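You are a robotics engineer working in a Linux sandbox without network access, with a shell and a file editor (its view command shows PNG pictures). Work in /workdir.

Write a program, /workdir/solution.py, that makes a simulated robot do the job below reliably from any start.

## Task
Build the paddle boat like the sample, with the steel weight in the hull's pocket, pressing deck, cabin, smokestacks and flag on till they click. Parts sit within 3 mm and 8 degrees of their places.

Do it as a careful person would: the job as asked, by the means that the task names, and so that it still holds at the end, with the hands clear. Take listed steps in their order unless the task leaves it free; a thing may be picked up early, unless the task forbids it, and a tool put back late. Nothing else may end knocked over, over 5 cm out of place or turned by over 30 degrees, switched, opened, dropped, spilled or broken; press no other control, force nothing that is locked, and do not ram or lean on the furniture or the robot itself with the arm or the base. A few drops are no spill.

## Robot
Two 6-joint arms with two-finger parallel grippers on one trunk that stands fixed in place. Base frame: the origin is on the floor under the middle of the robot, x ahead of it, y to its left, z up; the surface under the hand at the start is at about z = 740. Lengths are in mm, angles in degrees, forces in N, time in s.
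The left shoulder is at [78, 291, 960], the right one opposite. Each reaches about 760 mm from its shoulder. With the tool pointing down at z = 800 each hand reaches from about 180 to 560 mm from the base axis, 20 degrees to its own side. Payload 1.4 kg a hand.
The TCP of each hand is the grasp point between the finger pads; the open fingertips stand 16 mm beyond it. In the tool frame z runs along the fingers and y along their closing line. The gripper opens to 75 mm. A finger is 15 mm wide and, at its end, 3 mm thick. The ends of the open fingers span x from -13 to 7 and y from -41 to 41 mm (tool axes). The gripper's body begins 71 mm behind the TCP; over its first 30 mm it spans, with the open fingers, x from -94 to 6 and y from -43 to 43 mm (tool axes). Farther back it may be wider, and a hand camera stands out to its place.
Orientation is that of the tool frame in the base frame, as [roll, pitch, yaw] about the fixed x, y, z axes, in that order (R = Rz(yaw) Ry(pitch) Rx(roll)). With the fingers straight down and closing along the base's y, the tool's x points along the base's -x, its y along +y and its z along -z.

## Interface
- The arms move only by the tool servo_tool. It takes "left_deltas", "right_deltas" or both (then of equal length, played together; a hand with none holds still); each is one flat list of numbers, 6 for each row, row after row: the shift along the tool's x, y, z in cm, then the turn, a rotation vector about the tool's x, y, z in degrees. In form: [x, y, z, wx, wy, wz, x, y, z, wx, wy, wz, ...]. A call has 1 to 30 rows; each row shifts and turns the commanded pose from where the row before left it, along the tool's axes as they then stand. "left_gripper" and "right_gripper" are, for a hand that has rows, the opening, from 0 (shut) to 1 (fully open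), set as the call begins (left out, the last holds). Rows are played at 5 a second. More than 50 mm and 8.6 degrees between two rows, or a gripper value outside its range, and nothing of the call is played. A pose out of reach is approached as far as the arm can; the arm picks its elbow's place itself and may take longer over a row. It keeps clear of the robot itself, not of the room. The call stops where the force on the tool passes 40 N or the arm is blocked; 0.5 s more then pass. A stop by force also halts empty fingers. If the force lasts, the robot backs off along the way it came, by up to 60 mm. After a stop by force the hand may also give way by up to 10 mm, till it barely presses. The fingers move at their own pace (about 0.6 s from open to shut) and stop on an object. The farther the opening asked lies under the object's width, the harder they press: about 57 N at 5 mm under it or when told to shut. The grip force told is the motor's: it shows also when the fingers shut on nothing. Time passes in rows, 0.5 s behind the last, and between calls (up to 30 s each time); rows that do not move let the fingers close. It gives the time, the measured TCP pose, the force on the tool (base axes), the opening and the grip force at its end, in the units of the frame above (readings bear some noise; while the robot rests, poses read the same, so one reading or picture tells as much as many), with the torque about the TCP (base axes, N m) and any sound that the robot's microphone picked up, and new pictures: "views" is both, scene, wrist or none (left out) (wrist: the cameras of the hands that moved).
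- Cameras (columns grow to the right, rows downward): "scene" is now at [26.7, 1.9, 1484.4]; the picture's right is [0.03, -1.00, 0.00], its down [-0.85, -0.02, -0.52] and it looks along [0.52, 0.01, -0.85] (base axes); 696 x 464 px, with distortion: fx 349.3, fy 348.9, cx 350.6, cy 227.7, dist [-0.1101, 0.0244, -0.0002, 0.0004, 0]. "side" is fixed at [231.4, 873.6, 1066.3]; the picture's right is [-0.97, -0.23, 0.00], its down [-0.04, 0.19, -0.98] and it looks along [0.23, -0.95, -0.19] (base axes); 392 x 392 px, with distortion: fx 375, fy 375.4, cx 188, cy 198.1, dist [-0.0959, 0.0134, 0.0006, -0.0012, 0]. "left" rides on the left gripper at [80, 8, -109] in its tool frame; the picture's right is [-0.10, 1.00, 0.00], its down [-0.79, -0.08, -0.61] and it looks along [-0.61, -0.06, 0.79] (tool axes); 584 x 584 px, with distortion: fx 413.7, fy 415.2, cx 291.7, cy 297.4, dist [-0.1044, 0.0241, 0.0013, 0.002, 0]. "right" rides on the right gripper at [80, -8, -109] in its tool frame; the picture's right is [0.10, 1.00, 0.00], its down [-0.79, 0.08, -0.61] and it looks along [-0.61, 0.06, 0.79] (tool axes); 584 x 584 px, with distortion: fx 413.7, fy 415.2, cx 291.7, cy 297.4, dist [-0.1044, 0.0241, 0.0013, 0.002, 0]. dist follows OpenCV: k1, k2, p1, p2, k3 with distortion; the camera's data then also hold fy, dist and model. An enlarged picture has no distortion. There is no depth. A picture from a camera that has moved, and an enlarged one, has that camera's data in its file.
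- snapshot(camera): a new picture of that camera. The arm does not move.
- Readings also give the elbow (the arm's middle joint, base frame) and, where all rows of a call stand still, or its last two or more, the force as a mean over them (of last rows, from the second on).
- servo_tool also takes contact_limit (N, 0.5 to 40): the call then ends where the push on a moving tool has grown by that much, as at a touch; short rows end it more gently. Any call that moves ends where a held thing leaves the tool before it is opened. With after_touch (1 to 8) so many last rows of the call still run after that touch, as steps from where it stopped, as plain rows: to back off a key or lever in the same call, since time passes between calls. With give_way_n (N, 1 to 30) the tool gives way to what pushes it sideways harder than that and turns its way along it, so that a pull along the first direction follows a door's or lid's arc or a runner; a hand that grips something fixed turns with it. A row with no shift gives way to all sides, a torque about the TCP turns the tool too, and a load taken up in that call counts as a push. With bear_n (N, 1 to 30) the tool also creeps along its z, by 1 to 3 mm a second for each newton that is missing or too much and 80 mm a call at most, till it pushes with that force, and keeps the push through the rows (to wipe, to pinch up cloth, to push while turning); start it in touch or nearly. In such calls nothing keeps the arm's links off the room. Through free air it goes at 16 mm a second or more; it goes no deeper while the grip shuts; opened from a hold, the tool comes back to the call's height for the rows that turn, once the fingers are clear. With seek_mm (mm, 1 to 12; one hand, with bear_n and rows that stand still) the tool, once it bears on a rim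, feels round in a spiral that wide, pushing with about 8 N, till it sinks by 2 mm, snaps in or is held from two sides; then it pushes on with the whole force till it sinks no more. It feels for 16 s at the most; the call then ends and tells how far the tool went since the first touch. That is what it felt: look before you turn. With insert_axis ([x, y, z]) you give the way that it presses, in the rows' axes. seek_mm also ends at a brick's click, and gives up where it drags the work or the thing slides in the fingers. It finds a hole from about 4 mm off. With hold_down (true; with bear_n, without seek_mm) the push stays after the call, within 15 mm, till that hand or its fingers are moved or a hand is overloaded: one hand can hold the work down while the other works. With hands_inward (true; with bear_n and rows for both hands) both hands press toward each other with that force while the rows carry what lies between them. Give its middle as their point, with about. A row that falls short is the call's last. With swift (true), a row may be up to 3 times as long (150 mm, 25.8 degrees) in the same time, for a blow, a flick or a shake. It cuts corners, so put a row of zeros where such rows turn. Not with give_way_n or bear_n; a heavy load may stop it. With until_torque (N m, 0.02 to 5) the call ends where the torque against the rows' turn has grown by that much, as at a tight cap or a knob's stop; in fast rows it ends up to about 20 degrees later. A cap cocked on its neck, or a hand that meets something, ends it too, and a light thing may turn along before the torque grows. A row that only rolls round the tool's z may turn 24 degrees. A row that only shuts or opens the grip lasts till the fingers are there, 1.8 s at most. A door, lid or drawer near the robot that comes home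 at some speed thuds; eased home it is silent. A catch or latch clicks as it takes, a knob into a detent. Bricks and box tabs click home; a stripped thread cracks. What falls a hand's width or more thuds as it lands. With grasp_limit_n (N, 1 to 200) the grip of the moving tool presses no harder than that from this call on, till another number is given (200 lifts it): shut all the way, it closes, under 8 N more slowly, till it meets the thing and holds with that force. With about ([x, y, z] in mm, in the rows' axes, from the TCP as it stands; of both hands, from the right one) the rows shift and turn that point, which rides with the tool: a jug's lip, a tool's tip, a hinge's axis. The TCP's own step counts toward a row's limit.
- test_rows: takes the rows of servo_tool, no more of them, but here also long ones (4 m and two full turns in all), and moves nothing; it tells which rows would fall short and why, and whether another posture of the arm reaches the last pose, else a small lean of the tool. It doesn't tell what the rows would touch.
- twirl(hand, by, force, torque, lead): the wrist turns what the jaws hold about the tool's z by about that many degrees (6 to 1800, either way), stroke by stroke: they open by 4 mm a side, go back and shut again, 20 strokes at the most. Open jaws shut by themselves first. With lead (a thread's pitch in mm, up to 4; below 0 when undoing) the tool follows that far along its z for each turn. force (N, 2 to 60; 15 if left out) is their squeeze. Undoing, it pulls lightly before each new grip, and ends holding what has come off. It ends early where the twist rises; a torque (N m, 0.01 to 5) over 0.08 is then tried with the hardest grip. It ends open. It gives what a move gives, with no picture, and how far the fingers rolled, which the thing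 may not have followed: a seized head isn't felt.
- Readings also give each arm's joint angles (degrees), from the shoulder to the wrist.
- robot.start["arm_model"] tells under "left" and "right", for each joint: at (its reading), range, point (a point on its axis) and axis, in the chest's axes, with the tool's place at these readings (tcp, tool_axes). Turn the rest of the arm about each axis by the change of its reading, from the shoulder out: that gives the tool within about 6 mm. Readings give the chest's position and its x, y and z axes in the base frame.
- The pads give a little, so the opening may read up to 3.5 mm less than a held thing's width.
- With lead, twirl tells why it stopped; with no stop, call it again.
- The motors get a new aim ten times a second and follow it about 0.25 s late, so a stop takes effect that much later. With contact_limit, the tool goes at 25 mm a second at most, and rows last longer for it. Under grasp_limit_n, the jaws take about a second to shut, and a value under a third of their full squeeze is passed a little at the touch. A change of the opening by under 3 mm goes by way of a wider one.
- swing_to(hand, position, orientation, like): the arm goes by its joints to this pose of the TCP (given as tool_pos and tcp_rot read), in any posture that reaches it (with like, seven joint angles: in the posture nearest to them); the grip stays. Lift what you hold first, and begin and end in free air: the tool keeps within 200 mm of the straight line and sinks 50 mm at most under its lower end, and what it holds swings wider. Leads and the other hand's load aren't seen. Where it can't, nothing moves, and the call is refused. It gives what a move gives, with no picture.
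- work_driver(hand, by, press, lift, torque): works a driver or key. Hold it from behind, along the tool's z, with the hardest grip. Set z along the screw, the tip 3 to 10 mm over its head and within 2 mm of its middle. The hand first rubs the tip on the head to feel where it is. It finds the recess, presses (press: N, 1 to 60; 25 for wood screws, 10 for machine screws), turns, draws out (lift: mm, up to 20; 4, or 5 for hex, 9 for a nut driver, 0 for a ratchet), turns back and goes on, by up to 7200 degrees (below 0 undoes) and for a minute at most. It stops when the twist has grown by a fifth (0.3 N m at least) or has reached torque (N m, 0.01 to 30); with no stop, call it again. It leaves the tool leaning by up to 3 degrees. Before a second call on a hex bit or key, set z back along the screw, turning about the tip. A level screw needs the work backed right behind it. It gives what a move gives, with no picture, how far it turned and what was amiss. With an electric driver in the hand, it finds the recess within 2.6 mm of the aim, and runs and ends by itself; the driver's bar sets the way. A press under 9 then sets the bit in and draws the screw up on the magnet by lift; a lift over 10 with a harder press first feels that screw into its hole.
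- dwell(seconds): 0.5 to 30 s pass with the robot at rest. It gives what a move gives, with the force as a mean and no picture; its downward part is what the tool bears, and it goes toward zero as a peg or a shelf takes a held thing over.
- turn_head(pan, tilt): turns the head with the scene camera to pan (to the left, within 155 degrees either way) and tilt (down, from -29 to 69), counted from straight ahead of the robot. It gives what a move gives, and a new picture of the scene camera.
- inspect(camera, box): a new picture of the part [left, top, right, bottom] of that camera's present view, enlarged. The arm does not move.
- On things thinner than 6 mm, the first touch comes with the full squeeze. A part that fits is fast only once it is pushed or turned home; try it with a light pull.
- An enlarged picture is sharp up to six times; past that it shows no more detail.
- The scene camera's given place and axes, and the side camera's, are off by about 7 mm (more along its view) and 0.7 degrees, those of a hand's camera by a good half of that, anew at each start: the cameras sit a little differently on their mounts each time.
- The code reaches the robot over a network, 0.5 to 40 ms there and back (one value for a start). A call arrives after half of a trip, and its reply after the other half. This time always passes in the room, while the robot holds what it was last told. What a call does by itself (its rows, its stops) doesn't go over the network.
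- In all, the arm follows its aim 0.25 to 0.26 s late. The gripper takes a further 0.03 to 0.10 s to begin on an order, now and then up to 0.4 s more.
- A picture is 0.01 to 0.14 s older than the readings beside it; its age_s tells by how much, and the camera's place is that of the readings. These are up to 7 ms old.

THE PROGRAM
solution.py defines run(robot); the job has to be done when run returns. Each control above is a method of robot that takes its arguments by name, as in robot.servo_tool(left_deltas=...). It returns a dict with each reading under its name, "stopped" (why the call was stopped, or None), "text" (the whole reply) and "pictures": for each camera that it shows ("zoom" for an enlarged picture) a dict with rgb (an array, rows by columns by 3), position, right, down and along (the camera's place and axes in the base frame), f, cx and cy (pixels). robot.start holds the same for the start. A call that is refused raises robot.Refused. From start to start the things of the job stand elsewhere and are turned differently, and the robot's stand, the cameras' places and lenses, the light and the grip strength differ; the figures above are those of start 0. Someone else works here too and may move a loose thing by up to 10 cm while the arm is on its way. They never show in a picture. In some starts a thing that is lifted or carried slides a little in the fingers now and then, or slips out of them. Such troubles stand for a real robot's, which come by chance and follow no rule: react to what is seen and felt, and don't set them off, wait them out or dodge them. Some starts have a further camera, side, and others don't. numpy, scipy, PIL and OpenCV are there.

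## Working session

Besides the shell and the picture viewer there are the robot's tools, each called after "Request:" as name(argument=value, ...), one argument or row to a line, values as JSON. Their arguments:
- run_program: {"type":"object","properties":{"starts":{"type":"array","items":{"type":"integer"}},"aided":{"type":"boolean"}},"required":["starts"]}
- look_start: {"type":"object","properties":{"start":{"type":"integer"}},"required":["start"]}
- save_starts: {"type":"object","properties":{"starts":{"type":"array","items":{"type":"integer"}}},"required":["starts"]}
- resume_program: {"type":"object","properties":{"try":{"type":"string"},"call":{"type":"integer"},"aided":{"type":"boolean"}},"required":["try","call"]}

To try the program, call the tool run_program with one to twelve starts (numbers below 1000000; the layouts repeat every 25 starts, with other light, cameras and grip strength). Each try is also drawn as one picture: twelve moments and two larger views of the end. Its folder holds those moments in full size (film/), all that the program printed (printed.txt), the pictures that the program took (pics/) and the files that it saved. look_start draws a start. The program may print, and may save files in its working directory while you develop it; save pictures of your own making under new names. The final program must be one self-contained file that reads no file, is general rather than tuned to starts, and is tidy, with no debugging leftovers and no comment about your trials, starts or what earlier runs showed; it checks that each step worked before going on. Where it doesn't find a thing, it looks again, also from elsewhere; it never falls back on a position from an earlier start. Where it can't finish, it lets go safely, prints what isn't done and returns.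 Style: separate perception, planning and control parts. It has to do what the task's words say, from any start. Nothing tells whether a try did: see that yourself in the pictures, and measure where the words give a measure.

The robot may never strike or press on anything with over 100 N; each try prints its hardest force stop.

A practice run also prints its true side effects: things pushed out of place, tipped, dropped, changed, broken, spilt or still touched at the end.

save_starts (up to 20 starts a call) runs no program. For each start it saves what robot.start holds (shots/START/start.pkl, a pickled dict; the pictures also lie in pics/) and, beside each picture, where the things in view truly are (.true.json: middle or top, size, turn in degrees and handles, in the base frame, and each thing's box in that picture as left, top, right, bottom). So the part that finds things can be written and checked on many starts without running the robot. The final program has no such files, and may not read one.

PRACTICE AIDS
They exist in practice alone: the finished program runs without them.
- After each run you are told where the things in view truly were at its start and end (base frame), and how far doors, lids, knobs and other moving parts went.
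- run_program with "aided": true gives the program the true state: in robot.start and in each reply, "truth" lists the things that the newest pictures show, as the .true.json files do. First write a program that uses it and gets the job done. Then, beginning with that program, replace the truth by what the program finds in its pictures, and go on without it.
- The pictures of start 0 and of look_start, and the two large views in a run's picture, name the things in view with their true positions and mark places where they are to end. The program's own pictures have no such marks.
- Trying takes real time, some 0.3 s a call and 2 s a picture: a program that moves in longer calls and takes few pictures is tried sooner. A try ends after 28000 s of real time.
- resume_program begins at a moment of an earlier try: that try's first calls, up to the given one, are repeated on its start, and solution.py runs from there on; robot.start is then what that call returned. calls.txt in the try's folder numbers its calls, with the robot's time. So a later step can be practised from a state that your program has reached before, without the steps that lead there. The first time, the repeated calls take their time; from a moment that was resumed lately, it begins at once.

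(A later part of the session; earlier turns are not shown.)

```bash
cd /workdir; cat dev/task.py
```

```text
from eyes import *
from plan import *
from contextlib import suppress

TRIES = 9
RUB_FORCES = (0.8, 1.3)
PRESS_FORCES = (3.0, 5.0, 7.0, 9.0, 12.0, 15.0, 19.0, 19.0)


class Builder:
    """Does the job, step by step."""

    def __init__(self, robot):
        self.rig = Rig(robot)
        self.eyes = Eyes(self.rig)
        self.arms = []

    @property
    def scene(self):
        return self.eyes.scene

    @property
    def clicked(self):
        """Whether one more part has clicked on than the boat has so far."""
        return self.rig.clicks > self.scene.clicks()

    def park(self, arm):
        if np.abs(arm.q - PARKED).max() > 3.0:
            self.travel(arm, PARKED)
        if arm.adrift:
            arm.anchor()

    def park_all(self):
        for arm in self.arms:
            self.park(arm)

    def travel(self, arm, goal, opening=None):
        """Takes an arm to joint angles by a free way, with the other arm parked; the narrower the way, the slower."""
        for other in self.arms:
            if other is not arm and goal is not PARKED:
                self.park(other)
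        legs, margin = Space(self.scene, self.arms).route(arm, goal, max(arm.opening, opening or 0.0), arm.held)
        log("route", len(legs), margin)  # dev
        arm.follow(legs, margin if arm.held is None else 0.8 * margin, opening)
        arm.bias = np.eye(4)

    def prepare(self):
        for arm in self.rig.arms.values():
            arm.follow([[PARKED]], opening=75.0)
            arm.anchor()
        self.eyes.survey()
        for hand, arm in self.rig.arms.items():
            start = self.rig.robot.start
            arm.model = ArmModel(hand, self.scene.base, inverse(read_pose(start, hand)) @ reported_pose(start["pictures"][hand]))
        for arm in self.rig.arms.values():
            self.arms.append(arm)
            if not self.calibrate(arm):
                self.park(arm)
                self.arms.remove(arm)

    def calibrate(self, arm):
        """Shows the hull to the hand's camera from several sides; tells whether the arm can be used."""
        seen, tried = 0, []
        while seen < 3 and len(tried) < 6:
            views = viewpoints(Space(self.scene, self.arms), arm, np.array([0, 0, 14.0]), 200.0 if seen else 250.0, 15.0 if seen else 30.0)
            if not views:
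                break
            q = max((view[0] for view in views[:12]), key=lambda q: min((np.linalg.norm(q - other) for other in tried), default=0))
            tried.append(q)
            self.travel(arm, q)
            seen += self.eyes.sight_boats(arm, first=not seen)
        log("calibrated", arm.hand, seen, arm.model.errors)  # dev
        return seen >= 2

    def locate(self, kind, seat):
        """The nearest loose part of a kind, if there is one; where none is known, the head and then the hands look."""
        def known():
            return min((part for part in self.scene.loose if part.kind is kind), key=lambda part: gap(part.pose, seat)[0], default=None)

        for spacing in (115.0, 95.0):
            if not known():
                self.park_all()
                self.eyes.survey()
            if not known():
                self.look_at(HULL.centre, kind)
            spots, unseen = list(table_points(spacing)), self.eyes.unseen
            while spots and not known():
                spot = spots.pop(int(np.argmax([(np.linalg.norm(unseen - spot, axis=1) < 90).sum() for spot in spots])))
                unseen = unseen[np.linalg.norm(unseen - spot, axis=1) > 90]
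                self.look_at(spot, kind)
        return known()

    def look_at(self, spot, kind, lost=None):
        """Looks for a part around a spot with the hand that has the steepest view of it."""
        space = Space(self.scene, self.arms)
        views = [(ray[2], arm, q) for arm in self.arms for q, ray in viewpoints(space, arm, spot, 230.0, 40.0)[:2]]
        for _, arm, q in sorted(views, key=lambda view: view[0]):
            with suppress(Setback):
                self.travel(arm, q, 75.0)
                return self.eyes.search(arm, kind, lost)

    def peer(self, arm, part):
        """Takes a hand to where its camera sees as much as it can of a part in or behind the boat."""
        views = viewpoints(Space(self.scene, self.arms), arm, part.middle, 180.0, 15.0)
        if views:
            self.travel(arm, min((q for q, _ in views), key=lambda q: round(4 * self.scene.hidden(part, arm.model.eye(q)))))

    def confirm(self, arm, part, spread=None):
        """Makes sure that a loose part lies about where it is thought to."""
        if not self.eyes.sight(arm, part, spread):
            self.eyes.search(arm, part.kind, lost=part)
            raise Setback(f"the {part.kind.name} is not where it was")

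    def grasp(self, transfer, part):
        """Goes to a part and shuts the fingers on it."""
        arm, grip = transfer.arm, transfer.grip
        planned = part.pose
        twin = inverse(planned) @ transfer.pick.pose

        def tool(back=0.0):
            return part.pose @ twin @ grip.pose @ shift(z=-back)

        arm.bias = np.eye(4)
        if self.scene.hidden(part, arm.model.eye(arm.joints(tool(STANDOFF)))) > HIDDEN / 2:
            self.peer(arm, part)
            self.confirm(arm, part)
        self.travel(arm, arm.joints(tool(STANDOFF)), transfer.pick.opening)
        for back in (STANDOFF - 12.0, 0.0):
            self.confirm(arm, part)
            if gap(planned, part.pose)[0] > 10.0 or gap(planned, part.pose)[1] > 14.0:
                raise Setback(f"the {part.kind.name} lies otherwise than planned")
            arm.line(tool(back), pace=9.0, tolerance=None if back else 1.3)
        arm.grip(0.0)
        log("gripped", arm.opening, grip.width)  # dev
        if not -4.5 < arm.opening - grip.width < 0.3:
            arm.grip(transfer.pick.opening)
            arm.line(tool(STANDOFF), pace=8.0)
            self.eyes.search(arm, part.kind, lost=part)
            raise Setback(f"the grip on the {part.kind.name} failed")
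        self.scene.loose.remove(part)
        slid = np.clip((inverse(arm.tool) @ tool())[:3, 3], -3.0, 3.0) * [1, 0, 1]
        arm.held, arm.width = Part(part.kind, shift(*slid) @ inverse(grip.pose)), grip.width

    def check_held(self, arm, seat):
        """Looks at the held part; returns how far it is from its seat."""
        if not (arm.holding and self.eyes.sight_held(arm, seat)):
            raise Setback(f"the {arm.held.kind.name} does not show in the hand")
        return -arm.miss(seat @ inverse(arm.held.pose), arm.held.pose[:3, 3])

    def carry(self, arm, seat, height):
        """Lifts the held part and brings it over a seat."""
        arm.line(shift(z=14.0) @ arm.tool, pace=6.0)
        arm.bias = np.eye(4)
        self.travel(arm, arm.joints(shift(z=height) @ seat @ inverse(arm.held.pose)))

    def line_up(self, arm, seat):
        """Brings the held part a little over its fit, so that sinking will take it in; returns how far over."""
        part, kind = arm.held, arm.held.kind
        pitch, yaw = max(0.3, 0.6 * np.radians(kind.shape.high[0])), 0.0 if kind.axis == 2 else np.radians(kind.shape.radius)
        weights = np.array([1, 1, 0.2 * kind.play, 0.3, pitch, yaw])

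        def left():
            return arm.aim(shift(z=kind.lead) @ seat @ inverse(part.pose), part.pose[:3, 3], kind.hover)

        for _ in range(6):
            if max(np.linalg.norm(left()[0] * weights), abs(left()[0][2]), 1.8 * np.linalg.norm(left()[0][3:5])) > 3.5:
                slope = arm.jacobian(part.pose[:3, 3])[:3, 1]
                arm.line(shift(*(kind.hover * slope / slope[2] + [0, 0, kind.lead])) @ seat @ inverse(part.pose), pace=6.0)
            arm.settle(left, weights, 0.8 * kind.play)
            height = self.check_held(arm, seat)[2] - kind.lead
            log("lined", height, left()[0])  # dev
            if best_nudge(*left(), weights, kind.play) is None:
                break
        return max(height, 0.0)

    def feel_rim(self, arm, seat):
        """Rests the held weight on its pocket's rim. In a steep view, that tells its distance from the camera."""
        part = arm.held
        rim = shift(*np.copysign(4.0, arm.tool[:2, 2])) @ seat
        arm.sink(self.line_up(arm, rim) + 7.0, part.pose[:3, 3])
        rise = np.clip(part.kind.lead - self.check_held(arm, rim)[2], -4.5, 4.5)
        steep = ramp(unit(arm.eye - seat[:3, 3])[2], 0.35, 0.6)
        part.felt = along_sight(arm.tool @ part.pose, arm.eye, rise) * [steep, steep, 1] @ arm.tool[:3, :3]
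        part.pose = shift(*part.felt) @ part.pose
        log("felt", rise, self.check_held(arm, seat), arm.force)  # dev

    def corner_in(self, arm, seat):
        """Starts the weight in its pocket, which has no chamfer: one corner first, which is then slid into the pocket's."""
        kind = arm.held.kind
        self.feel_rim(arm, seat)
        for x, y, cocked in (corner_starts(Space(self.scene, self.arms), arm, seat) * 6)[:6]:
            arm.line(shift(z=7.0) @ arm.tool, pace=4.0)
            arm.sink(self.line_up(arm, cocked) + 5.0, arm.held.pose[:3, 3])
            point = arm.held.pose[:3, 3]
            arm.shove([(0, 3.0 * y, 0), (3.0 * x, 0, 0)] * 2, point)
            arm.push([x, y, -1.5], point, seat @ inverse(arm.held.pose), pace=1.0)
            off = self.check_held(arm, seat)
            log("sunk", 0.8, np.array([x, y]), off, arm.force)  # dev
            if off[2] < kind.lead - kind.bite:
                return seat
        arm.line(shift(z=7.0) @ arm.tool, pace=4.0)
        raise Setback(f"the {kind.name} does not go in")

    def engage(self, arm, seat):
        """Gets the held part started in its fit; returns the seat as it was felt."""
        kind = arm.held.kind
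        aim = Aim(seat[:3, 3] - arm.eye, kind.play)
        for _ in range(8):
            spot = aim.best()
            arm.sink(self.line_up(arm, shift(*spot) @ seat) + 4.0, arm.held.pose[:3, 3])
            for force in RUB_FORCES + (None,):
                if self.clicked:
                    return shift(*spot) @ seat
                off = self.check_held(arm, seat)
                log("sunk", force, spot, off, arm.force)  # dev
                if off[2] < kind.lead - kind.bite:
                    return shift(*spot) @ seat
                aim.missed(off[:2])
                if force is None or np.linalg.norm(off[:2] - spot) > 3.0:
                    break
                arm.sink(1.5, arm.held.pose[:3, 3])
                arm.rub(force, arm.held.pose[:3, 3])
            arm.line(shift(z=6.0) @ arm.tool, pace=4.0)
        raise Setback(f"the {kind.name} does not go in")

    def lower(self, arm, seat):
        """Lowers the held part to the middle of a loose fit."""
        point = arm.held.pose[:3, 3]
        arm.line(shift(z=-1.5) @ seat @ inverse(arm.held.pose), pace=2.5)
        for _ in range(3):
            off = self.check_held(arm, seat)
            log("lowered", off, arm.force)  # dev
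            if arm.held.kind is AXLE and np.linalg.norm(off[:2]) > 1.7:
                arm.line(shift(z=3.0) @ arm.tool, pace=2.5)
                arm.settle(lambda: arm.aim(seat @ inverse(arm.held.pose), point, 2.0), (1, 1, 0.2, 0.3, 0.3, 0.3), 0.8, 5)
            elif off[2] < 1.2:
                return
            arm.sink(4.0, point)
        if arm.held.kind is WEIGHT and off[2] > 2.0:
            raise Setback("the steel weight does not go down")

    def press(self, arm, seat):
        """Lowers the held part into a tight fit and presses harder and harder, till it has clicked.

        After a pop it may be on already, so it is only pressed lightly: more could loosen the part under it."""
        goal, point = seat @ inverse(arm.held.pose), arm.held.pose[:3, 3]
        arm.line(shift(z=-1.5) @ goal, pace=2.5)
        log("lowered", arm.miss(goal, point), arm.force)  # dev
        for force in PRESS_FORCES:
            if self.clicked or self.rig.popped and force > 9.0:
                break
            if force > 7.0 and not self.rig.popped:
                arm.rub(2.0, point)
            if not self.clicked:
                arm.push([0, 0, -force], point, goal)
                log("pushed", force, arm.miss(goal, point), arm.force)  # dev
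        arm.push([0, 0, -1.0], point, goal)

    def release(self, arm, stop, seated=False):
        """Lets go and backs off; returns the part, which then counts as loose."""
        pose = arm.tool @ arm.held.pose @ inverse(stop.pose) @ stop.rest
        part = Part(arm.held.kind, pose if seated else laid(pose, stop.rest))
        arm.held = None
        self.scene.loose.append(part)
        arm.grip(stop.opening)
        arm.line(arm.tool @ shift(z=-STANDOFF), pace=8.0)
        return part

    def look_over(self, arm, part, spread=None):
        """Looks how a part lies that was just let go."""
        if self.scene.hidden(part, arm.eye) > 0.75 * HIDDEN or not self.eyes.sight(arm, part, spread):
            self.peer(arm, part)
            self.confirm(arm, part, spread)

    def put_down(self, arm, stop, wary=False):
        """Lays the held part on the board. If wary, it first looks whether the spot is still free."""
        self.carry(arm, stop.pose, 2 * HOVER)
        if wary and self.eyes.spot_taken(arm, stop.rest):
            self.park(arm)
            self.eyes.survey()
            raise Setback(f"something lies where the {arm.held.kind.name} was to be set down")
        arm.line(shift(z=HOVER) @ stop.pose @ inverse(arm.held.pose))
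        self.eyes.sight_held(arm, stop.pose)
        arm.line(shift(z=-1.5) @ stop.pose @ inverse(arm.held.pose), pace=4.0)
        self.look_over(arm, self.release(arm, stop))

    def check_seated(self, arm, part, seat):
        """Makes sure that a part is home. A click leaves no doubt of that, except of the way the flag points."""
        kind = part.kind
        if self.clicked and kind is not FLAG:
            return
        self.look_over(arm, part, SET_DOWN)
        if kind is WEIGHT:
            part.pose = shift(*along_sight(part.pose, arm.eye, np.clip(seat[2, 3] - part.pose[2, 3], -3.0, 3.0))) @ part.pose
        aside, above, angle = seat_error(kind, part.pose, seat)
        log("RESULT", kind.name, part.pose[:3, 3] - seat[:3, 3], angle, "clicked", self.clicked)  # dev
        if kind.clicks and not (self.clicked or self.rig.popped and started(part, seat)):
            raise Setback(f"the {kind.name} has not clicked on")
        if angle > 7.0 if kind.clicks else np.hypot(aside, above) > 2.3 or angle > 4.0:
            raise Setback(f"the {kind.name} does not sit right")

    def fit_in(self, transfer, part):
        """Takes the part that was just grasped to its seat, and enters it in the boat if it is then home."""
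        arm, kind, seat = transfer.arm, part.kind, transfer.drop.pose
        if self.clicked or started(part, seat):
            felt = nearest_twin(kind, arm.tool @ arm.held.pose, seat)
        else:
            self.carry(arm, seat, HOVER + kind.lead)
            self.check_held(arm, seat)
            felt = self.corner_in(arm, seat) if kind is WEIGHT else self.engage(arm, seat)
        if kind.clicks:
            self.press(arm, felt)
        else:
            self.lower(arm, felt)
        self.eyes.sight_held(arm, seat)
        part = self.release(arm, transfer.drop, seated=True)
        self.check_seated(arm, part, seat)
        self.scene.loose.remove(part)
        self.scene.set_built(self.scene.built + [Part(kind, seat)])

    def recover(self, transfer):
        """After a setback: sets down what the hand still holds, and takes the hand clear."""
        arm = transfer.arm
        if arm.holding and self.clicked:
            self.release(arm, transfer.drop, seated=True)
        elif arm.holding:
            self.put_down(arm, Planner(self.scene, self.arms, arm.held).set_aside(transfer))
        elif arm.held is not None:
            log("LOST", arm.tool @ arm.held.pose[:, 3])  # dev
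            arm.held = None
            arm.line(shift(z=30.0) @ arm.tool)
        elif Space(self.scene, self.arms).room(arm, arm.q, arm.tool, arm.opening) < 8.0:
            arm.line(arm.tool @ shift(z=-STANDOFF / 2))
        if arm.adrift:
            self.park(arm)

    def plan(self, part, seat, failed):
        """The part's next transfer; where there is none, the part is looked at more closely."""
        try:
            return Planner(self.scene, self.arms, part, failed).transfer(seat)
        except Setback:
            self.look_at(part.middle, part.kind, lost=part)
            raise

    def mount(self, kind, seat):
        """Gets a part of a kind into its seat."""
        failed, pending = [], None
        for _ in range(TRIES):
            try:
                if pending is not None:
                    self.recover(pending)
                    pending = None
                checkpoint(self)  # dev
                part = self.locate(kind, seat)
                if part is None:
                    print(f"The {kind.name} is nowhere to be seen.")
                    break
                transfer = pending = self.plan(part, seat, failed)
                log("PLAN", kind.name, transfer.arm.hand, transfer.cost, "final", transfer.final, "w", transfer.grip.width, transfer.pick.opening, transfer.drop.opening, part.middle, "tilt", np.degrees(np.arccos([-(s.pose @ transfer.grip.pose)[2, 2] for s in (transfer.pick, transfer.drop)])))  # dev
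                self.grasp(transfer, part)
                if transfer.final:
                    return self.fit_in(transfer, part)
                self.put_down(transfer.arm, transfer.drop, wary=True)
                pending = None
            except (Setback, ValueError) as setback:
                log("SETBACK", repr(setback), "" if isinstance(setback, Setback) else __import__("traceback").format_exc())  # dev
                print(f"Setback: {setback}.")
                failed += [pending] if pending is not None else []
        if pending is not None:
            self.recover(pending)
        raise Setback(f"the {kind.name} could not be fitted")

    def secure(self):
        """A pop does not tell which part came loose, so they are pressed on anew, the last one first, till it is made good."""
        for part in [part for part in reversed(self.scene.built) if part.kind.clicks] * 2:
            if self.rig.clicks < self.scene.clicks():
                self.mount(part.kind, self.scene.loosen(part))
        if self.rig.clicks < self.scene.clicks():
            print("There was a pop, but no part clicks when it is pressed again.")
        self.rig.clicks, self.rig.popped = self.scene.clicks(), False

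    def build(self):
        if self.scene is None:  # dev
            self.prepare()
        for _ in range(3):
            for kind, seat in self.scene.open_steps():
                self.mount(kind, seat)
                self.secure()
            self.park_all()
            self.eyes.review()
            if not self.scene.open_steps():
                return

    def withdraw(self):
        """Lets go of what a hand still holds, as low as it can, and takes the hands clear."""
        for arm in self.arms:
            with suppress(Setback):
                if arm.holding:
                    arm.feel_down()
                    arm.grip(arm.width + 12.0)
                    arm.line(arm.tool @ shift(z=-STANDOFF), pace=8.0)
                arm.held = None
                self.park(arm)


def run(robot):
    builder = Builder(robot)
    try:
        builder.build()
    except Exception as trouble:
        log("STOPPED", __import__("traceback").format_exc())  # dev
        print(f"Stopped: {trouble}.")
        builder.withdraw()
    steps = BUILD_ORDER if builder.scene is None else builder.scene.open_steps()
    print("Not done: " + ", ".join(kind.name for kind, _ in steps) + "." if steps else "The boat is built.")
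```

```bash
cd /workdir; cat dev/plan.py
```

```text
from scene import *
from arm import *
from itertools import product

STANDOFF = 45.0         # how far behind its grasp a hand stops to look
HOVER = 20.0            # how far over the start of its fit a part is brought
MARGINS = (32.0, 22.0, 12.0)    # the room to keep on a way, in the order of choice
PRESS_FORCE = 20.0
PARKED = np.array([0.0, -20.0, 80.0, 80.0, 90.0, 0.0])
WALLS = np.array([498.0, 170.0])
NEXT_KIT = (((-800, -140, -20), (-400, 170, 70)), ((-560, 25, 0), (-408, 110, 255)))
# What the robot keeps its hands out of, in the base frame.
TRUNK, MAST = ((-400, -442, 0), (169, 442, 867)), ((-80, -70, 860), (75, 70, 1560))
SHOULDER_RADIUS, SHOULDER_TOP = 64.0, 1018.0
GRIPPER_BOXES = (((-97, -48, -150), (11, 48, -60)), ((0, -16, -160), (95, 16, -118)))
CAMERA_BALL = (np.array([89.0, 0.0, -121.0]), 26.0)
HAND_MARKS = np.array([(*CAMERA_BALL[0], CAMERA_BALL[1]), (-93, 0, -60, 0), (-25, 0, -8, 0), (0, 0, 15.8, 0)])
REGRASP_COST = 2.0


@dataclass(eq=False)
class Grip:
    pose: np.ndarray    # the tool in the part's frame
    width: float
    cost: float
    firm: bool          # fit for setting the part in its place


@lru_cache(maxsize=None)
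def grips(kind):
    """Every way to hold a kind of part, with the pads' patch of contact centred on the hold."""
    x, z = np.meshgrid(np.arange(-26, 7.1, 0.5), np.arange(-8, 15.9, 0.5))
    on_pad = (x <= np.interp(z, FINGER[:, 0], FINGER[:, 1])) & (x >= np.interp(z, FINGER[:, 0], FINGER[:, 2]))
    pad = np.c_[x[on_pad], 0 * x[on_pad], z[on_pad]]
    found = []
    for hold in kind.holds:
        place = inverse(UPRIGHT if hold.rest is None else hold.rest) @ shift(*hold.at)
        for tilt in range(-40, 80, 5):
            leaning = turn(1, -tilt) @ TOOL_DOWN
            points = apply(leaning, pad)
            rise = hold.tips - points[:, 2].min()
            patch = points[(points[:, 2] + rise > hold.band[0]) & (points[:, 2] + rise < hold.band[1])]
            pose = shift(-patch[:, 0].mean(), 0, rise) @ leaning
            found += [Grip(place @ turn(2, way) @ pose, hold.width, hold.cost, hold.firm) for way in hold.headings]
    return [grip for grip in found if gripper_gap(apply(inverse(grip.pose), kind.shape.skin), grip.width + 3.0) > 0.6]


def tilt_of(tools):
    """How far tools lean about their closing lines: positive with the camera's side down."""
    return np.degrees(np.arctan2(-tools[..., 2, 0], -tools[..., 2, 2]))


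@lru_cache(maxsize=None)
def landings(kind, rest_index):
    """How a part is held, relative to a rest, when it is let go there, and how far it then leans; by grip and twin.

    Where the hand would have to lie too flat, the part leans in its stead and falls into the rest."""
    rest, shape = kind.rests[rest_index], kind.shape
    floor = apply(rest, shape.vertices)[:, 2].min()
    poses, leans = [], []
    for grip in grips(kind):
        for twin in kind.twins:
            tool, held = rest @ twin @ grip.pose, rest @ twin
            lean = np.clip(tilt_of(tool) - np.clip(tilt_of(tool), -20.0, 35.0), -kind.lean_limit, kind.lean_limit)
            if lean:
                held = frame(rotvec(np.radians(lean) * tool[:3, 1])) @ held
                held[2, 3] = floor - (shape.vertices @ held[2, :3]).min()
            poses.append(inverse(rest) @ held)
            leans.append(abs(lean))
    return np.reshape(poses, (-1, len(kind.twins), 4, 4)), np.reshape(leans, (-1, len(kind.twins)))


def box_points(low, high):
    return np.stack(np.meshgrid(*np.linspace(low, high, 3).T), -1).reshape(-1, 3)


def gripper_gap(points, opening):
    """The least distance of points, given in the tool's frame, from the fingers, the gripper's body and its camera."""
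    x, y, z = points[:, 0], np.abs(points[:, 1]) - opening / 2, points[:, 2]
    front, back, inner, outer = (np.interp(z, FINGER[:, 0], FINGER[:, k]) for k in range(1, 5))
    beyond = np.array([np.maximum(x - front, 0.78 * (back - x)), np.maximum(inner - y, y - outer), np.maximum(z - 15.8, -62 - z)])
    least = (np.sqrt((np.maximum(beyond, 0) ** 2).sum(0)) + np.minimum(beyond.max(0), 0)).min(initial=99.0)
    behind = points[z < -35]
    gaps = [box_gap(behind, *box) for box in GRIPPER_BOXES] + [np.linalg.norm(behind - CAMERA_BALL[0], axis=1) - CAMERA_BALL[1]]
    return min(least, np.min(gaps, initial=99.0) - 2.0)


@lru_cache(maxsize=None)
def gripper_balls(opening):
    """Points on the gripper's outside, in the tool's frame, with the room that each needs."""
    z = np.r_[15.8:-20:-3.0, -20:-61:-10.0]
    front, back, inner, outer = (np.interp(z, FINGER[:, 0], FINGER[:, k]) for k in range(1, 5))
    fingers = np.vstack([np.c_[x, side * (opening / 2 + y), z]
                         for x in (front, (front + back) / 2, back) for y in (inner, outer) for side in (-1, 1)])
    body = np.vstack([box_points(*box) for box in GRIPPER_BOXES])
    return np.vstack([fingers, body, CAMERA_BALL[0]]), np.r_[np.zeros(len(fingers)), np.full(len(body), 2.0), CAMERA_BALL[1] + 2.0]


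def body_gap(points):
    """The least distance of points, given in the base frame, from the robot's own trunk, mast and shoulders."""
    gaps = [np.maximum(np.linalg.norm((points - arm_root(hand))[:, :2], axis=1) - SHOULDER_RADIUS, points[:, 2] - SHOULDER_TOP)
            for hand in HANDS]
    return np.min(gaps + [box_gap(points, *TRUNK), box_gap(points, *MAST)])


SAMPLE_SKIN = thinned(SAMPLE_BOAT.skin, 3.0)


class Space:
    """Tells how much room an arm has among the things of a scene."""

    def __init__(self, scene, arms, without=None):
        self.base = scene.base
        cloud = np.vstack([scene.boat.skin, SAMPLE_SKIN, FITTINGS.skin])
        self.cloud = np.vstack([cloud[cloud[:, 2] > 2.5]]
                               + [apply(part.pose, part.kind.shape.skin) for part in scene.loose if part is not without])
        self.other_arm = {hand: arm_balls(other, PARKED) for hand, other in zip(HANDS, HANDS[::-1])}

    def around(self, points, radii):
        """Room from the walls and the next kit."""
        return (np.min([(WALLS - points[:, :2]).min(1)] + [box_gap(points, *box) for box in NEXT_KIT], axis=0) - radii).min()

    def room(self, arm, q, tool, opening, part=None, carried=None):
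        """The least gap of the arm at these joints; also from a further part, and that of a carried one."""
        points, radii = gripper_balls(round(opening))
        near = self.cloud[np.abs(self.cloud[:, 0] - tool[0, 3]) < 190]
        if part is not None:
            near = np.vstack([near, apply(part.pose, part.kind.shape.skin)])
        near = apply(inverse(tool), near)
        least = gripper_gap(near[(np.abs(near[:, 1]) < 80) & (near[:, 2] < 35)], opening)
        if carried is not None:
            shape = carried.kind.shape
            least = min(least, box_gap(apply(inverse(carried.pose), near), shape.low, shape.high).min(initial=99.0))
            corners = apply(carried.pose, box_points(shape.low, shape.high))
            points, radii = np.vstack([points, corners]), np.r_[radii, np.zeros(len(corners))]
        least = min(least, body_gap(apply(forward(arm.hand, q), points)))
        points = apply(tool, points)
        least = min(least, (points[:, 2] - radii - ground(points, 2.0 + radii)).min(), self.around(points, radii) - 2.0)
        balls, sizes = (a[2:] for a in arm_balls(arm.hand, q))
        others, other_sizes = self.other_arm[arm.hand]
        apart = np.linalg.norm(balls[:, None] - others, axis=2) - sizes[:, None] - other_sizes
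        least = min(least, apart.min() - 30.0, (box_gap(balls, *MAST) - sizes).min())
        balls = apply(self.base, balls)
        return min(least, self.around(balls, sizes), (balls[:, 2] - sizes).min() - 40.0)

    def clear(self, arm, way, opening, carried, margin):
        """Whether a way through these joint angles keeps a margin, which may shrink toward its ends."""
        steps = [way[0]]
        for a, b in zip(way, way[1:]):
            far, turned = gap(forward(arm.hand, a), forward(arm.hand, b))
            steps += list(np.linspace(a, b, 2 + int(max(far / 14.0, turned / 5.0, np.abs(b - a).max() / 4.0)))[1:])
        tools = [arm.model.footing() @ forward(arm.hand, q + arm.model.errors[:6]) for q in steps]
        along = np.r_[0, np.cumsum([sum(gap(a, b)) for a, b in zip(tools, tools[1:])])]

        def room(k):
            return self.room(arm, steps[k], tools[k], opening, carried=carried)

        needed = np.minimum(room(0) + margin / 80.0 * along, room(-1) + margin / 80.0 * (along[-1] - along)) - 2.0
        order = np.argsort(np.arange(len(steps)) * 0.618 % 1)
        return all(room(k) >= min(margin, needed[k]) for k in order)

    def route(self, arm, goal, opening, carried=None):
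        """Legs of joint angles from where the arm is to a goal, as low as a wide margin allows, and that margin."""
        start = arm.angles

        def raised(q, up, back):
            tool = arm.model.tool(q)
            inward = unit((apply(self.base, arm_root(arm.hand)) - tool[:3, 3]) * [1, 1, 0])
            return arm.model.rough_joints(shift(*(back * inward + [0, 0, up])) @ tool)

        heights = [arm.model.tool(q)[2, 3] for q in (start, goal)]
        detours = [[]]
        for back in (0, 40, 110):
            for level in min(heights) + np.array([0, 20, 40, 65, 95, 130, 180]):
                detours.append([raised(q, max(0, level - z), back) for q, z in zip((start, goal), heights)])
        for up, back in ((60, 0), (100, 60), (0, 0), (40, -60)):
            folded = [np.r_[q[0], PARKED[1:]] for q in (start, goal)]
            detours += [[raised(start, up, back), *turning, raised(goal, up, back)] for turning in (folded[:1], folded[1:], folded)]
        ways = [[start, *detour, goal] for detour in detours if joint_margin(np.array(detour or [PARKED])).min() > 1.0]
        for margin in MARGINS:
            for way in ways:
                way = [start] + [b for a, b in zip(way, way[1:]) if np.abs(b - a).max() > 0.7]
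                if self.clear(arm, way, opening, carried, margin):
                    return [list(np.linspace(a, b, 9)[1:]) for a, b in zip(way, way[1:])] or [[goal]], margin
        raise Setback("there is no free way")


def hand_costs(arm, tools, rise, fine):
    """How awkward it is to hold each tool pose, the standoff behind it and a pose above it; infinite where it can't be.

    For fine work, a stretched arm counts for more."""
    marks = tools[..., None, :3, 3] + np.einsum("...ij,kj->...ki", tools[..., :3, :3], HAND_MARKS[:, :3])
    room = np.minimum(marks[..., 2] - ground(marks), WALLS[1] - marks[..., 1]) - HAND_MARKS[:, 3]
    free = (room.min(-1) > 0) & (tools[..., 2, 2] < -0.5)
    costs, tools = np.full(free.shape, np.inf), tools[free]
    q = np.array([arm.model.rough_joints(M) for M in (tools, tools @ shift(z=-STANDOFF), shift(z=rise) @ tools)])
    margin, elbow = joint_margin(q).min(0), q[..., 2].min(0)
    cost = (0.6 * ramp(margin, 14.0, 2.0) + 1.2 * ramp(elbow, 65.0, 25.0) + fine * 3.0 * ramp(elbow, 52.0, 28.0) ** 2
            + (q[0, :, 5] / 170.0) ** 2 + ((q[0, :, 4] - 90.0) / 60.0) ** 2
            + (np.degrees(np.arccos(-np.maximum(tools[:, 2, 2], -1))) / 60.0) ** 2)
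    costs[free] = np.where(margin > 2.0, cost, np.inf)
    return costs


@dataclass(eq=False)
class Site:
    """Where a transfer can begin or end."""
    pose: np.ndarray        # of the part at rest
    held: np.ndarray        # its poses in the hand there, by grip and variant, relative to that
    costs: np.ndarray       # of these
    seated: bool = False


@dataclass(eq=False)
class Stop:
    """One end of a transfer."""
    cost: float
    pose: np.ndarray = None     # of the part in the hand, turned so that the grip applies
    opening: float = 0.0        # that has room there
    rest: np.ndarray = None     # the part's pose without the hand


@dataclass(eq=False)
class Transfer:
    cost: float
    arm: "Arm"
    grip: Grip
    pick: Stop
    drop: Stop
    final: bool


class Planner:
    """Chooses the hand and the grip for one part, with stops on the board between grips where one won't do."""

    def __init__(self, scene, arms, part, failed=()):
        self.scene, self.arms, self.part, self.kind = scene, arms, part, part.kind
        self.space = Space(scene, arms, without=part)
        self.grips = grips(self.kind)
        self.grip_poses = np.array([grip.pose for grip in self.grips])
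        self.grip_costs = np.array([[grip.cost for grip in self.grips]] * len(arms))
        for transfer in failed:
            alike = np.einsum("gij,ij->g", self.grip_poses[:, :3, :3], transfer.grip.pose[:3, :3]) > 2.9
            self.grip_costs[arms.index(transfer.arm), alike] += 0.4
        self.failed, self.stops = failed, {}

    def lying(self, pose):
        skews = np.array(self.kind.skews)
        held = both(self.kind.twins, [turn(2, skew) for skew in skews])
        return Site(pose, held[None], np.tile(np.abs(skews) / 6.0, len(self.kind.twins))[None])

    def landing(self, pose, rest_index):
        held, leans = landings(self.kind, rest_index)
        failures = sum(gap(pose, transfer.drop.rest)[0] < 40.0 for transfer in self.failed)
        return Site(pose, held, leans / 20.0 + 0.6 * failures)

    def seat(self, pose):
        tilts = tilt_of(self.grip_poses)
        usable = np.array([grip.firm for grip in self.grips]) | started(self.part, pose)
        costs = np.where(usable, (tilts / 32.0) ** 2 + 0.02 * np.maximum(0, -tilts), np.inf)
        return Site(pose, self.kind.twins[None], costs[:, None], seated=True)

    def rough_costs(self, site, wanted=True):
        """By arm, grip and variant, without a look at the things around; only for the arms' grips that are wanted."""
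        size = (len(self.grips), site.held.shape[1])
        costs = np.full((len(self.arms), *size), np.inf)
        for arm, own, rows in zip(self.arms, costs, np.broadcast_to(wanted, costs.shape[:2])):
            tools = site.pose @ np.broadcast_to(site.held, (*size, 4, 4))[rows] @ self.grip_poses[rows, None]
            own[rows] = hand_costs(arm, tools, HOVER + (self.kind.lead if site.seated else HOVER), site.seated)
        return costs + site.costs

    def stop(self, site, hand, row, costs):
        """The best variant for an arm's grip at a site, with the room around the hand taken into account."""
        if (site, hand, row) not in self.stops:
            best = Stop(np.inf)
            for k in np.argsort(costs)[:14]:
                if costs[k] < best.cost:
                    pose = site.pose @ site.held[row % len(site.held), k]
                    rest = site.pose @ self.kind.twins[k * len(self.kind.twins) // len(costs)]
                    cost, opening = self.rate(self.arms[hand], self.grips[row], pose, rest, site.seated)
                    best = min(best, Stop(cost + costs[k], pose, opening, rest), key=lambda stop: stop.cost)
            self.stops[site, hand, row] = best
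        return self.stops[site, hand, row]

    def rate(self, arm, grip, pose, rest, seated):
        """The cost of the narrowness around a grip, and the best opening to come or leave with."""
        tool, part = pose @ grip.pose, Part(self.kind, rest)
        q = arm.model.rough_joints(tool)
        best = (np.inf, 0.0)
        if seated and self.kind.clicks and not can_press(arm, q):
            return best
        shut = min(self.space.room(arm, q, M, grip.width) for M in (tool, shift(z=12.0) @ tool))
        for spare in (24.0, 16.0, 10.0, 7.0) if shut > 1.2 else ():
            opening = min(75.0, grip.width + spare)
            cost = ramp(opening - grip.width, 20.0, 6.0) * (0.55 if seated else 1.35)
            if cost >= best[0]:
                break
            rooms = [shut]
            for back in (0.0, 8.0, 20.0, STANDOFF):
                if min(rooms) > 1.2:
                    away = tool @ shift(z=-back)
                    rooms.append(self.space.room(arm, arm.model.rough_joints(away), away, opening, part))
            if min(rooms) > 1.2:
                cost += 2.0 * ramp(min(rooms), 2.4, 1.2) + 1.5 * ramp(min(rooms[2:]), 5.0, 2.0) + ramp(rooms[-1], 14.0, 2.0)
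                best = min(best, (cost, opening))
        if best[0] == np.inf:
            return best
        eye = tool @ shift(z=0.0 if seated else -STANDOFF) @ arm.model.mount[:, 3]
        lifted = shift(z=2 * HOVER) @ tool
        overhead = self.space.room(arm, arm.model.rough_joints(lifted), lifted, grip.width)
        return best[0] + 2.0 * self.scene.hidden(part, eye[:3]) + 4.0 * ramp(overhead - shut, -0.5, -4.0), best[1]

    def true_costs(self, site):
        """By arm and grip."""
        costs = self.rough_costs(site)
        return np.array([[self.stop(site, hand, row, own).cost for row, own in enumerate(rows)] for hand, rows in enumerate(costs)])

    def between(self, start, end, limit=np.inf):
        """The cheapest single transfer from one site to another, if one costs less than the limit."""
        picks, drops = self.rough_costs(start), self.rough_costs(end)
        least, best = self.grip_costs + picks.min(2) + drops.min(2), None
        for hand, row in sorted(np.argwhere(least < limit).tolist(), key=lambda index: least[tuple(index)]):
            if least[hand, row] >= limit:
                break
            pick = self.stop(start, hand, row, picks[hand, row])
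            if self.grip_costs[hand, row] + pick.cost + drops[hand, row].min() < limit:
                drop = self.stop(end, hand, row, drops[hand, row])
                if self.grip_costs[hand, row] + pick.cost + drop.cost < limit:
                    limit = self.grip_costs[hand, row] + pick.cost + drop.cost
                    best = Transfer(limit, self.arms[hand], self.grips[row], pick, drop, end.seated)
        return best

    def open_sites(self, rest_indices):
        """Where the part can be set down, on open stretches of the board."""
        shape, sites = self.kind.shape, []
        for x in np.arange(-240.0, 230.0, 52.0):
            for y in (-95.0, -55.0, 0.0, 45.0):
                near = self.space.cloud[np.linalg.norm(self.space.cloud[:, :2] - [x, y], axis=1) < shape.radius + 30] * [1, 1, 0]
                for index in rest_indices:
                    lying = apply(self.kind.rests[index], shape.vertices - shape.centre)
                    low, high = lying.min(0), lying.max(0)
                    for yaw in self.kind.headings(self.kind.rests[index])[::2]:
                        place = shift(x, y, -low[2]) @ turn(2, yaw)
                        if (within(BOARD, apply(place, lying), -8.0).all()
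                                and box_gap(apply(inverse(place), near), low, high).min(initial=99.0) > 22):
                            sites.append(self.landing(place @ self.kind.rests[index] @ shift(*-shape.centre), index))
        return sites

    def transfer(self, seat):
        """The next transfer of the part on its way to a seat."""
        start, end = self.lying(self.part.pose), self.seat(seat)
        best = self.between(start, end)
        limit = np.inf if best is None else best.cost - REGRASP_COST
        if limit < 1.5 or best is not None and started(self.part, seat):
            return best
        sites = self.open_sites([0])
        stood = [self.lying(site.pose) for site in sites]
        ways = np.array([sum(np.linalg.norm((site.pose - pose)[:2, 3]) for pose in (start.pose, seat)) / 1500.0 for site in sites])
        rests = ways + self.least_through(self.grip_costs + self.true_costs(end), stood)

        def to_seat(k, limit):
            last = self.between(stood[k], end, limit - ways[k])
            return last.cost + ways[k] if last else np.inf

        return self.through(start, sites, rests, to_seat, limit)[0] or best or self.fetch(start, sites, rests, to_seat)

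    def least_through(self, costs, sites):
        """For each site, the least sum of a grip's cost elsewhere and its rough cost there."""
        return np.array([(costs + self.rough_costs(site, costs < np.inf).min(2)).min() for site in sites])

    def through(self, start, sites, rests, going_on, limit=np.inf):
        """The best transfer from a start to one of some sites, if there is one under the limit, and the whole way's cost.

        For going on from each site, rests holds the least cost and going_on works out the true one."""
        best, least = None, rests + self.least_through(self.grip_costs + self.true_costs(start), sites)
        for k in np.argsort(least)[:30]:
            rest = going_on(k, limit) if least[k] < limit else np.inf
            first = rest < limit and self.between(start, sites[k], limit - rest)
            if first:
                best, limit = first, first.cost + rest - 0.3
        return best, limit

    def fetch(self, start, uprights, rests, to_seat):
        """A transfer that only lays the part where it can be stood up next."""
        onward = np.min([self.grip_costs + self.rough_costs(uprights[k]).min(2) + rests[k] for k in np.argsort(rests)[:60]], axis=0)
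        sites = self.open_sites(range(1, len(self.kind.rests)))
        laid_down = [self.lying(site.pose) for site in sites]
        best, _ = self.through(start, sites, self.least_through(onward, laid_down),
                               lambda k, limit: self.through(laid_down[k], uprights, rests, to_seat, limit)[1])
        if best is None:
            raise Setback(f"no grip reaches the {self.kind.name}")
        return best

    def set_aside(self, transfer):
        """A stop nearby where the part in the hand can be put down again."""
        hand, row = self.arms.index(transfer.arm), self.grips.index(transfer.grip)
        wanted = np.arange(len(self.grips)) == row
        options = [(np.linalg.norm((site.pose - transfer.arm.tool)[:3, 3]) / 300.0, self.rough_costs(site, wanted)[hand, row], site)
                   for site in self.open_sites([0])]
        for _, costs, site in sorted(options, key=lambda option: option[0] + option[1].min())[:20]:
            stop = self.stop(site, hand, row, costs)
            if stop.cost < np.inf:
                return stop
        return transfer.pick


def can_press(arm, q):
    return joint_margin(q + push_offset(arm.hand, q, (0, 0, 8), np.array([0, 0, -PRESS_FORCE]))) > -4.0


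def corner_starts(space, arm, seat):
    """Poses for the held box that dip one corner into its fit, each with the signs of that corner; best first.

    The box tends to be nearer to the camera than it looks, so a corner on that side is set down farther inside."""
    part, view, found = arm.held, unit((seat[:3, 3] - arm.eye) * [1, 1, 0]), []
    for x, y, extra in product((-1, 1), (-1, 1), (0.0, 3.0, 6.0)):
        corner = seat[:3, 3] + part.kind.shape.high * [x, y, -1]
        inward = (3.0 + extra * np.abs(view)) * [-x, -y, 0]
        pose = shift(*(corner + inward)) @ turn(1, 6.0 * x) @ turn(0, -9.0 * y) @ shift(*-corner) @ seat
        tool = pose @ inverse(part.pose)
        cost = hand_costs(arm, tool[None], 15.0, True)[0] + abs(extra - 3.5 * (inward @ view > 0)) / 3.0
        if cost < np.inf:
            room = space.room(arm, arm.model.rough_joints(tool), shift(z=2.0) @ tool, arm.opening)
            found.append((cost + 3.0 * ramp(room, 2.0, -1.0), x, y, pose))
    return [start[1:] for start in sorted(found, key=lambda start: start[0])]


def viewpoints(space, arm, target, distance, margin):
    """Joint angles from which the hand's camera has a target in clear view, with the camera's direction; best first."""
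    outward = target - apply(space.base, arm_root(arm.hand))
    bearing = np.degrees(np.arctan2(outward[1], outward[0]))
    aim = apply(arm.model.mount, distance * unit([0, -0.27, 1]))
    found = []
    for tilt in range(-10, 51, 15):
        for roll in range(-90, 91, 30):
            for further in (0, 70, 160):
                R = turn(2, bearing) @ turn(1, -tilt) @ turn(2, roll) @ TOOL_DOWN
                ray = unit(R[:3, :3] @ (aim - arm.model.mount[:3, 3]))
                tool = shift(*(target - apply(R, aim) - further * ray)) @ R
                q = arm.model.rough_joints(tool)
                if joint_margin(q) > 6 and ray[2] < -0.4 and space.room(arm, q, tool, 75.0) > margin:
                    found.append((further / 80.0 + (roll / 120.0) ** 2 + 3 * (1 + ray[2]), q, ray))
                    break
    return [(q, ray) for _, q, ray in sorted(found, key=lambda view: view[0])]


class Aim:
    """Where to try a fit next. The camera may misjudge its place, mostly along the view; each miss narrows that down."""

    def __init__(self, view, play):
        self.spots = np.stack(np.meshgrid(*[np.linspace(-3.0, 3.0, 31)] * 2), -1).reshape(-1, 2)
        along = self.spots @ unit(view[:2])
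        self.odds = (1 + along ** 2 / 1.8 + ((self.spots ** 2).sum(1) - along ** 2) / 0.6) ** -2.5
        self.play = play

    def chances(self, spot, blur):
        return ramp(np.linalg.norm(self.spots - spot, ord=4, axis=1), self.play + blur, self.play - blur)

    def best(self):
        return max(self.spots, key=lambda spot: self.odds @ self.chances(spot, 0.6))

    def missed(self, spot):
        self.odds = self.odds * (1 - 0.85 * self.chances(spot, 0.3))
```

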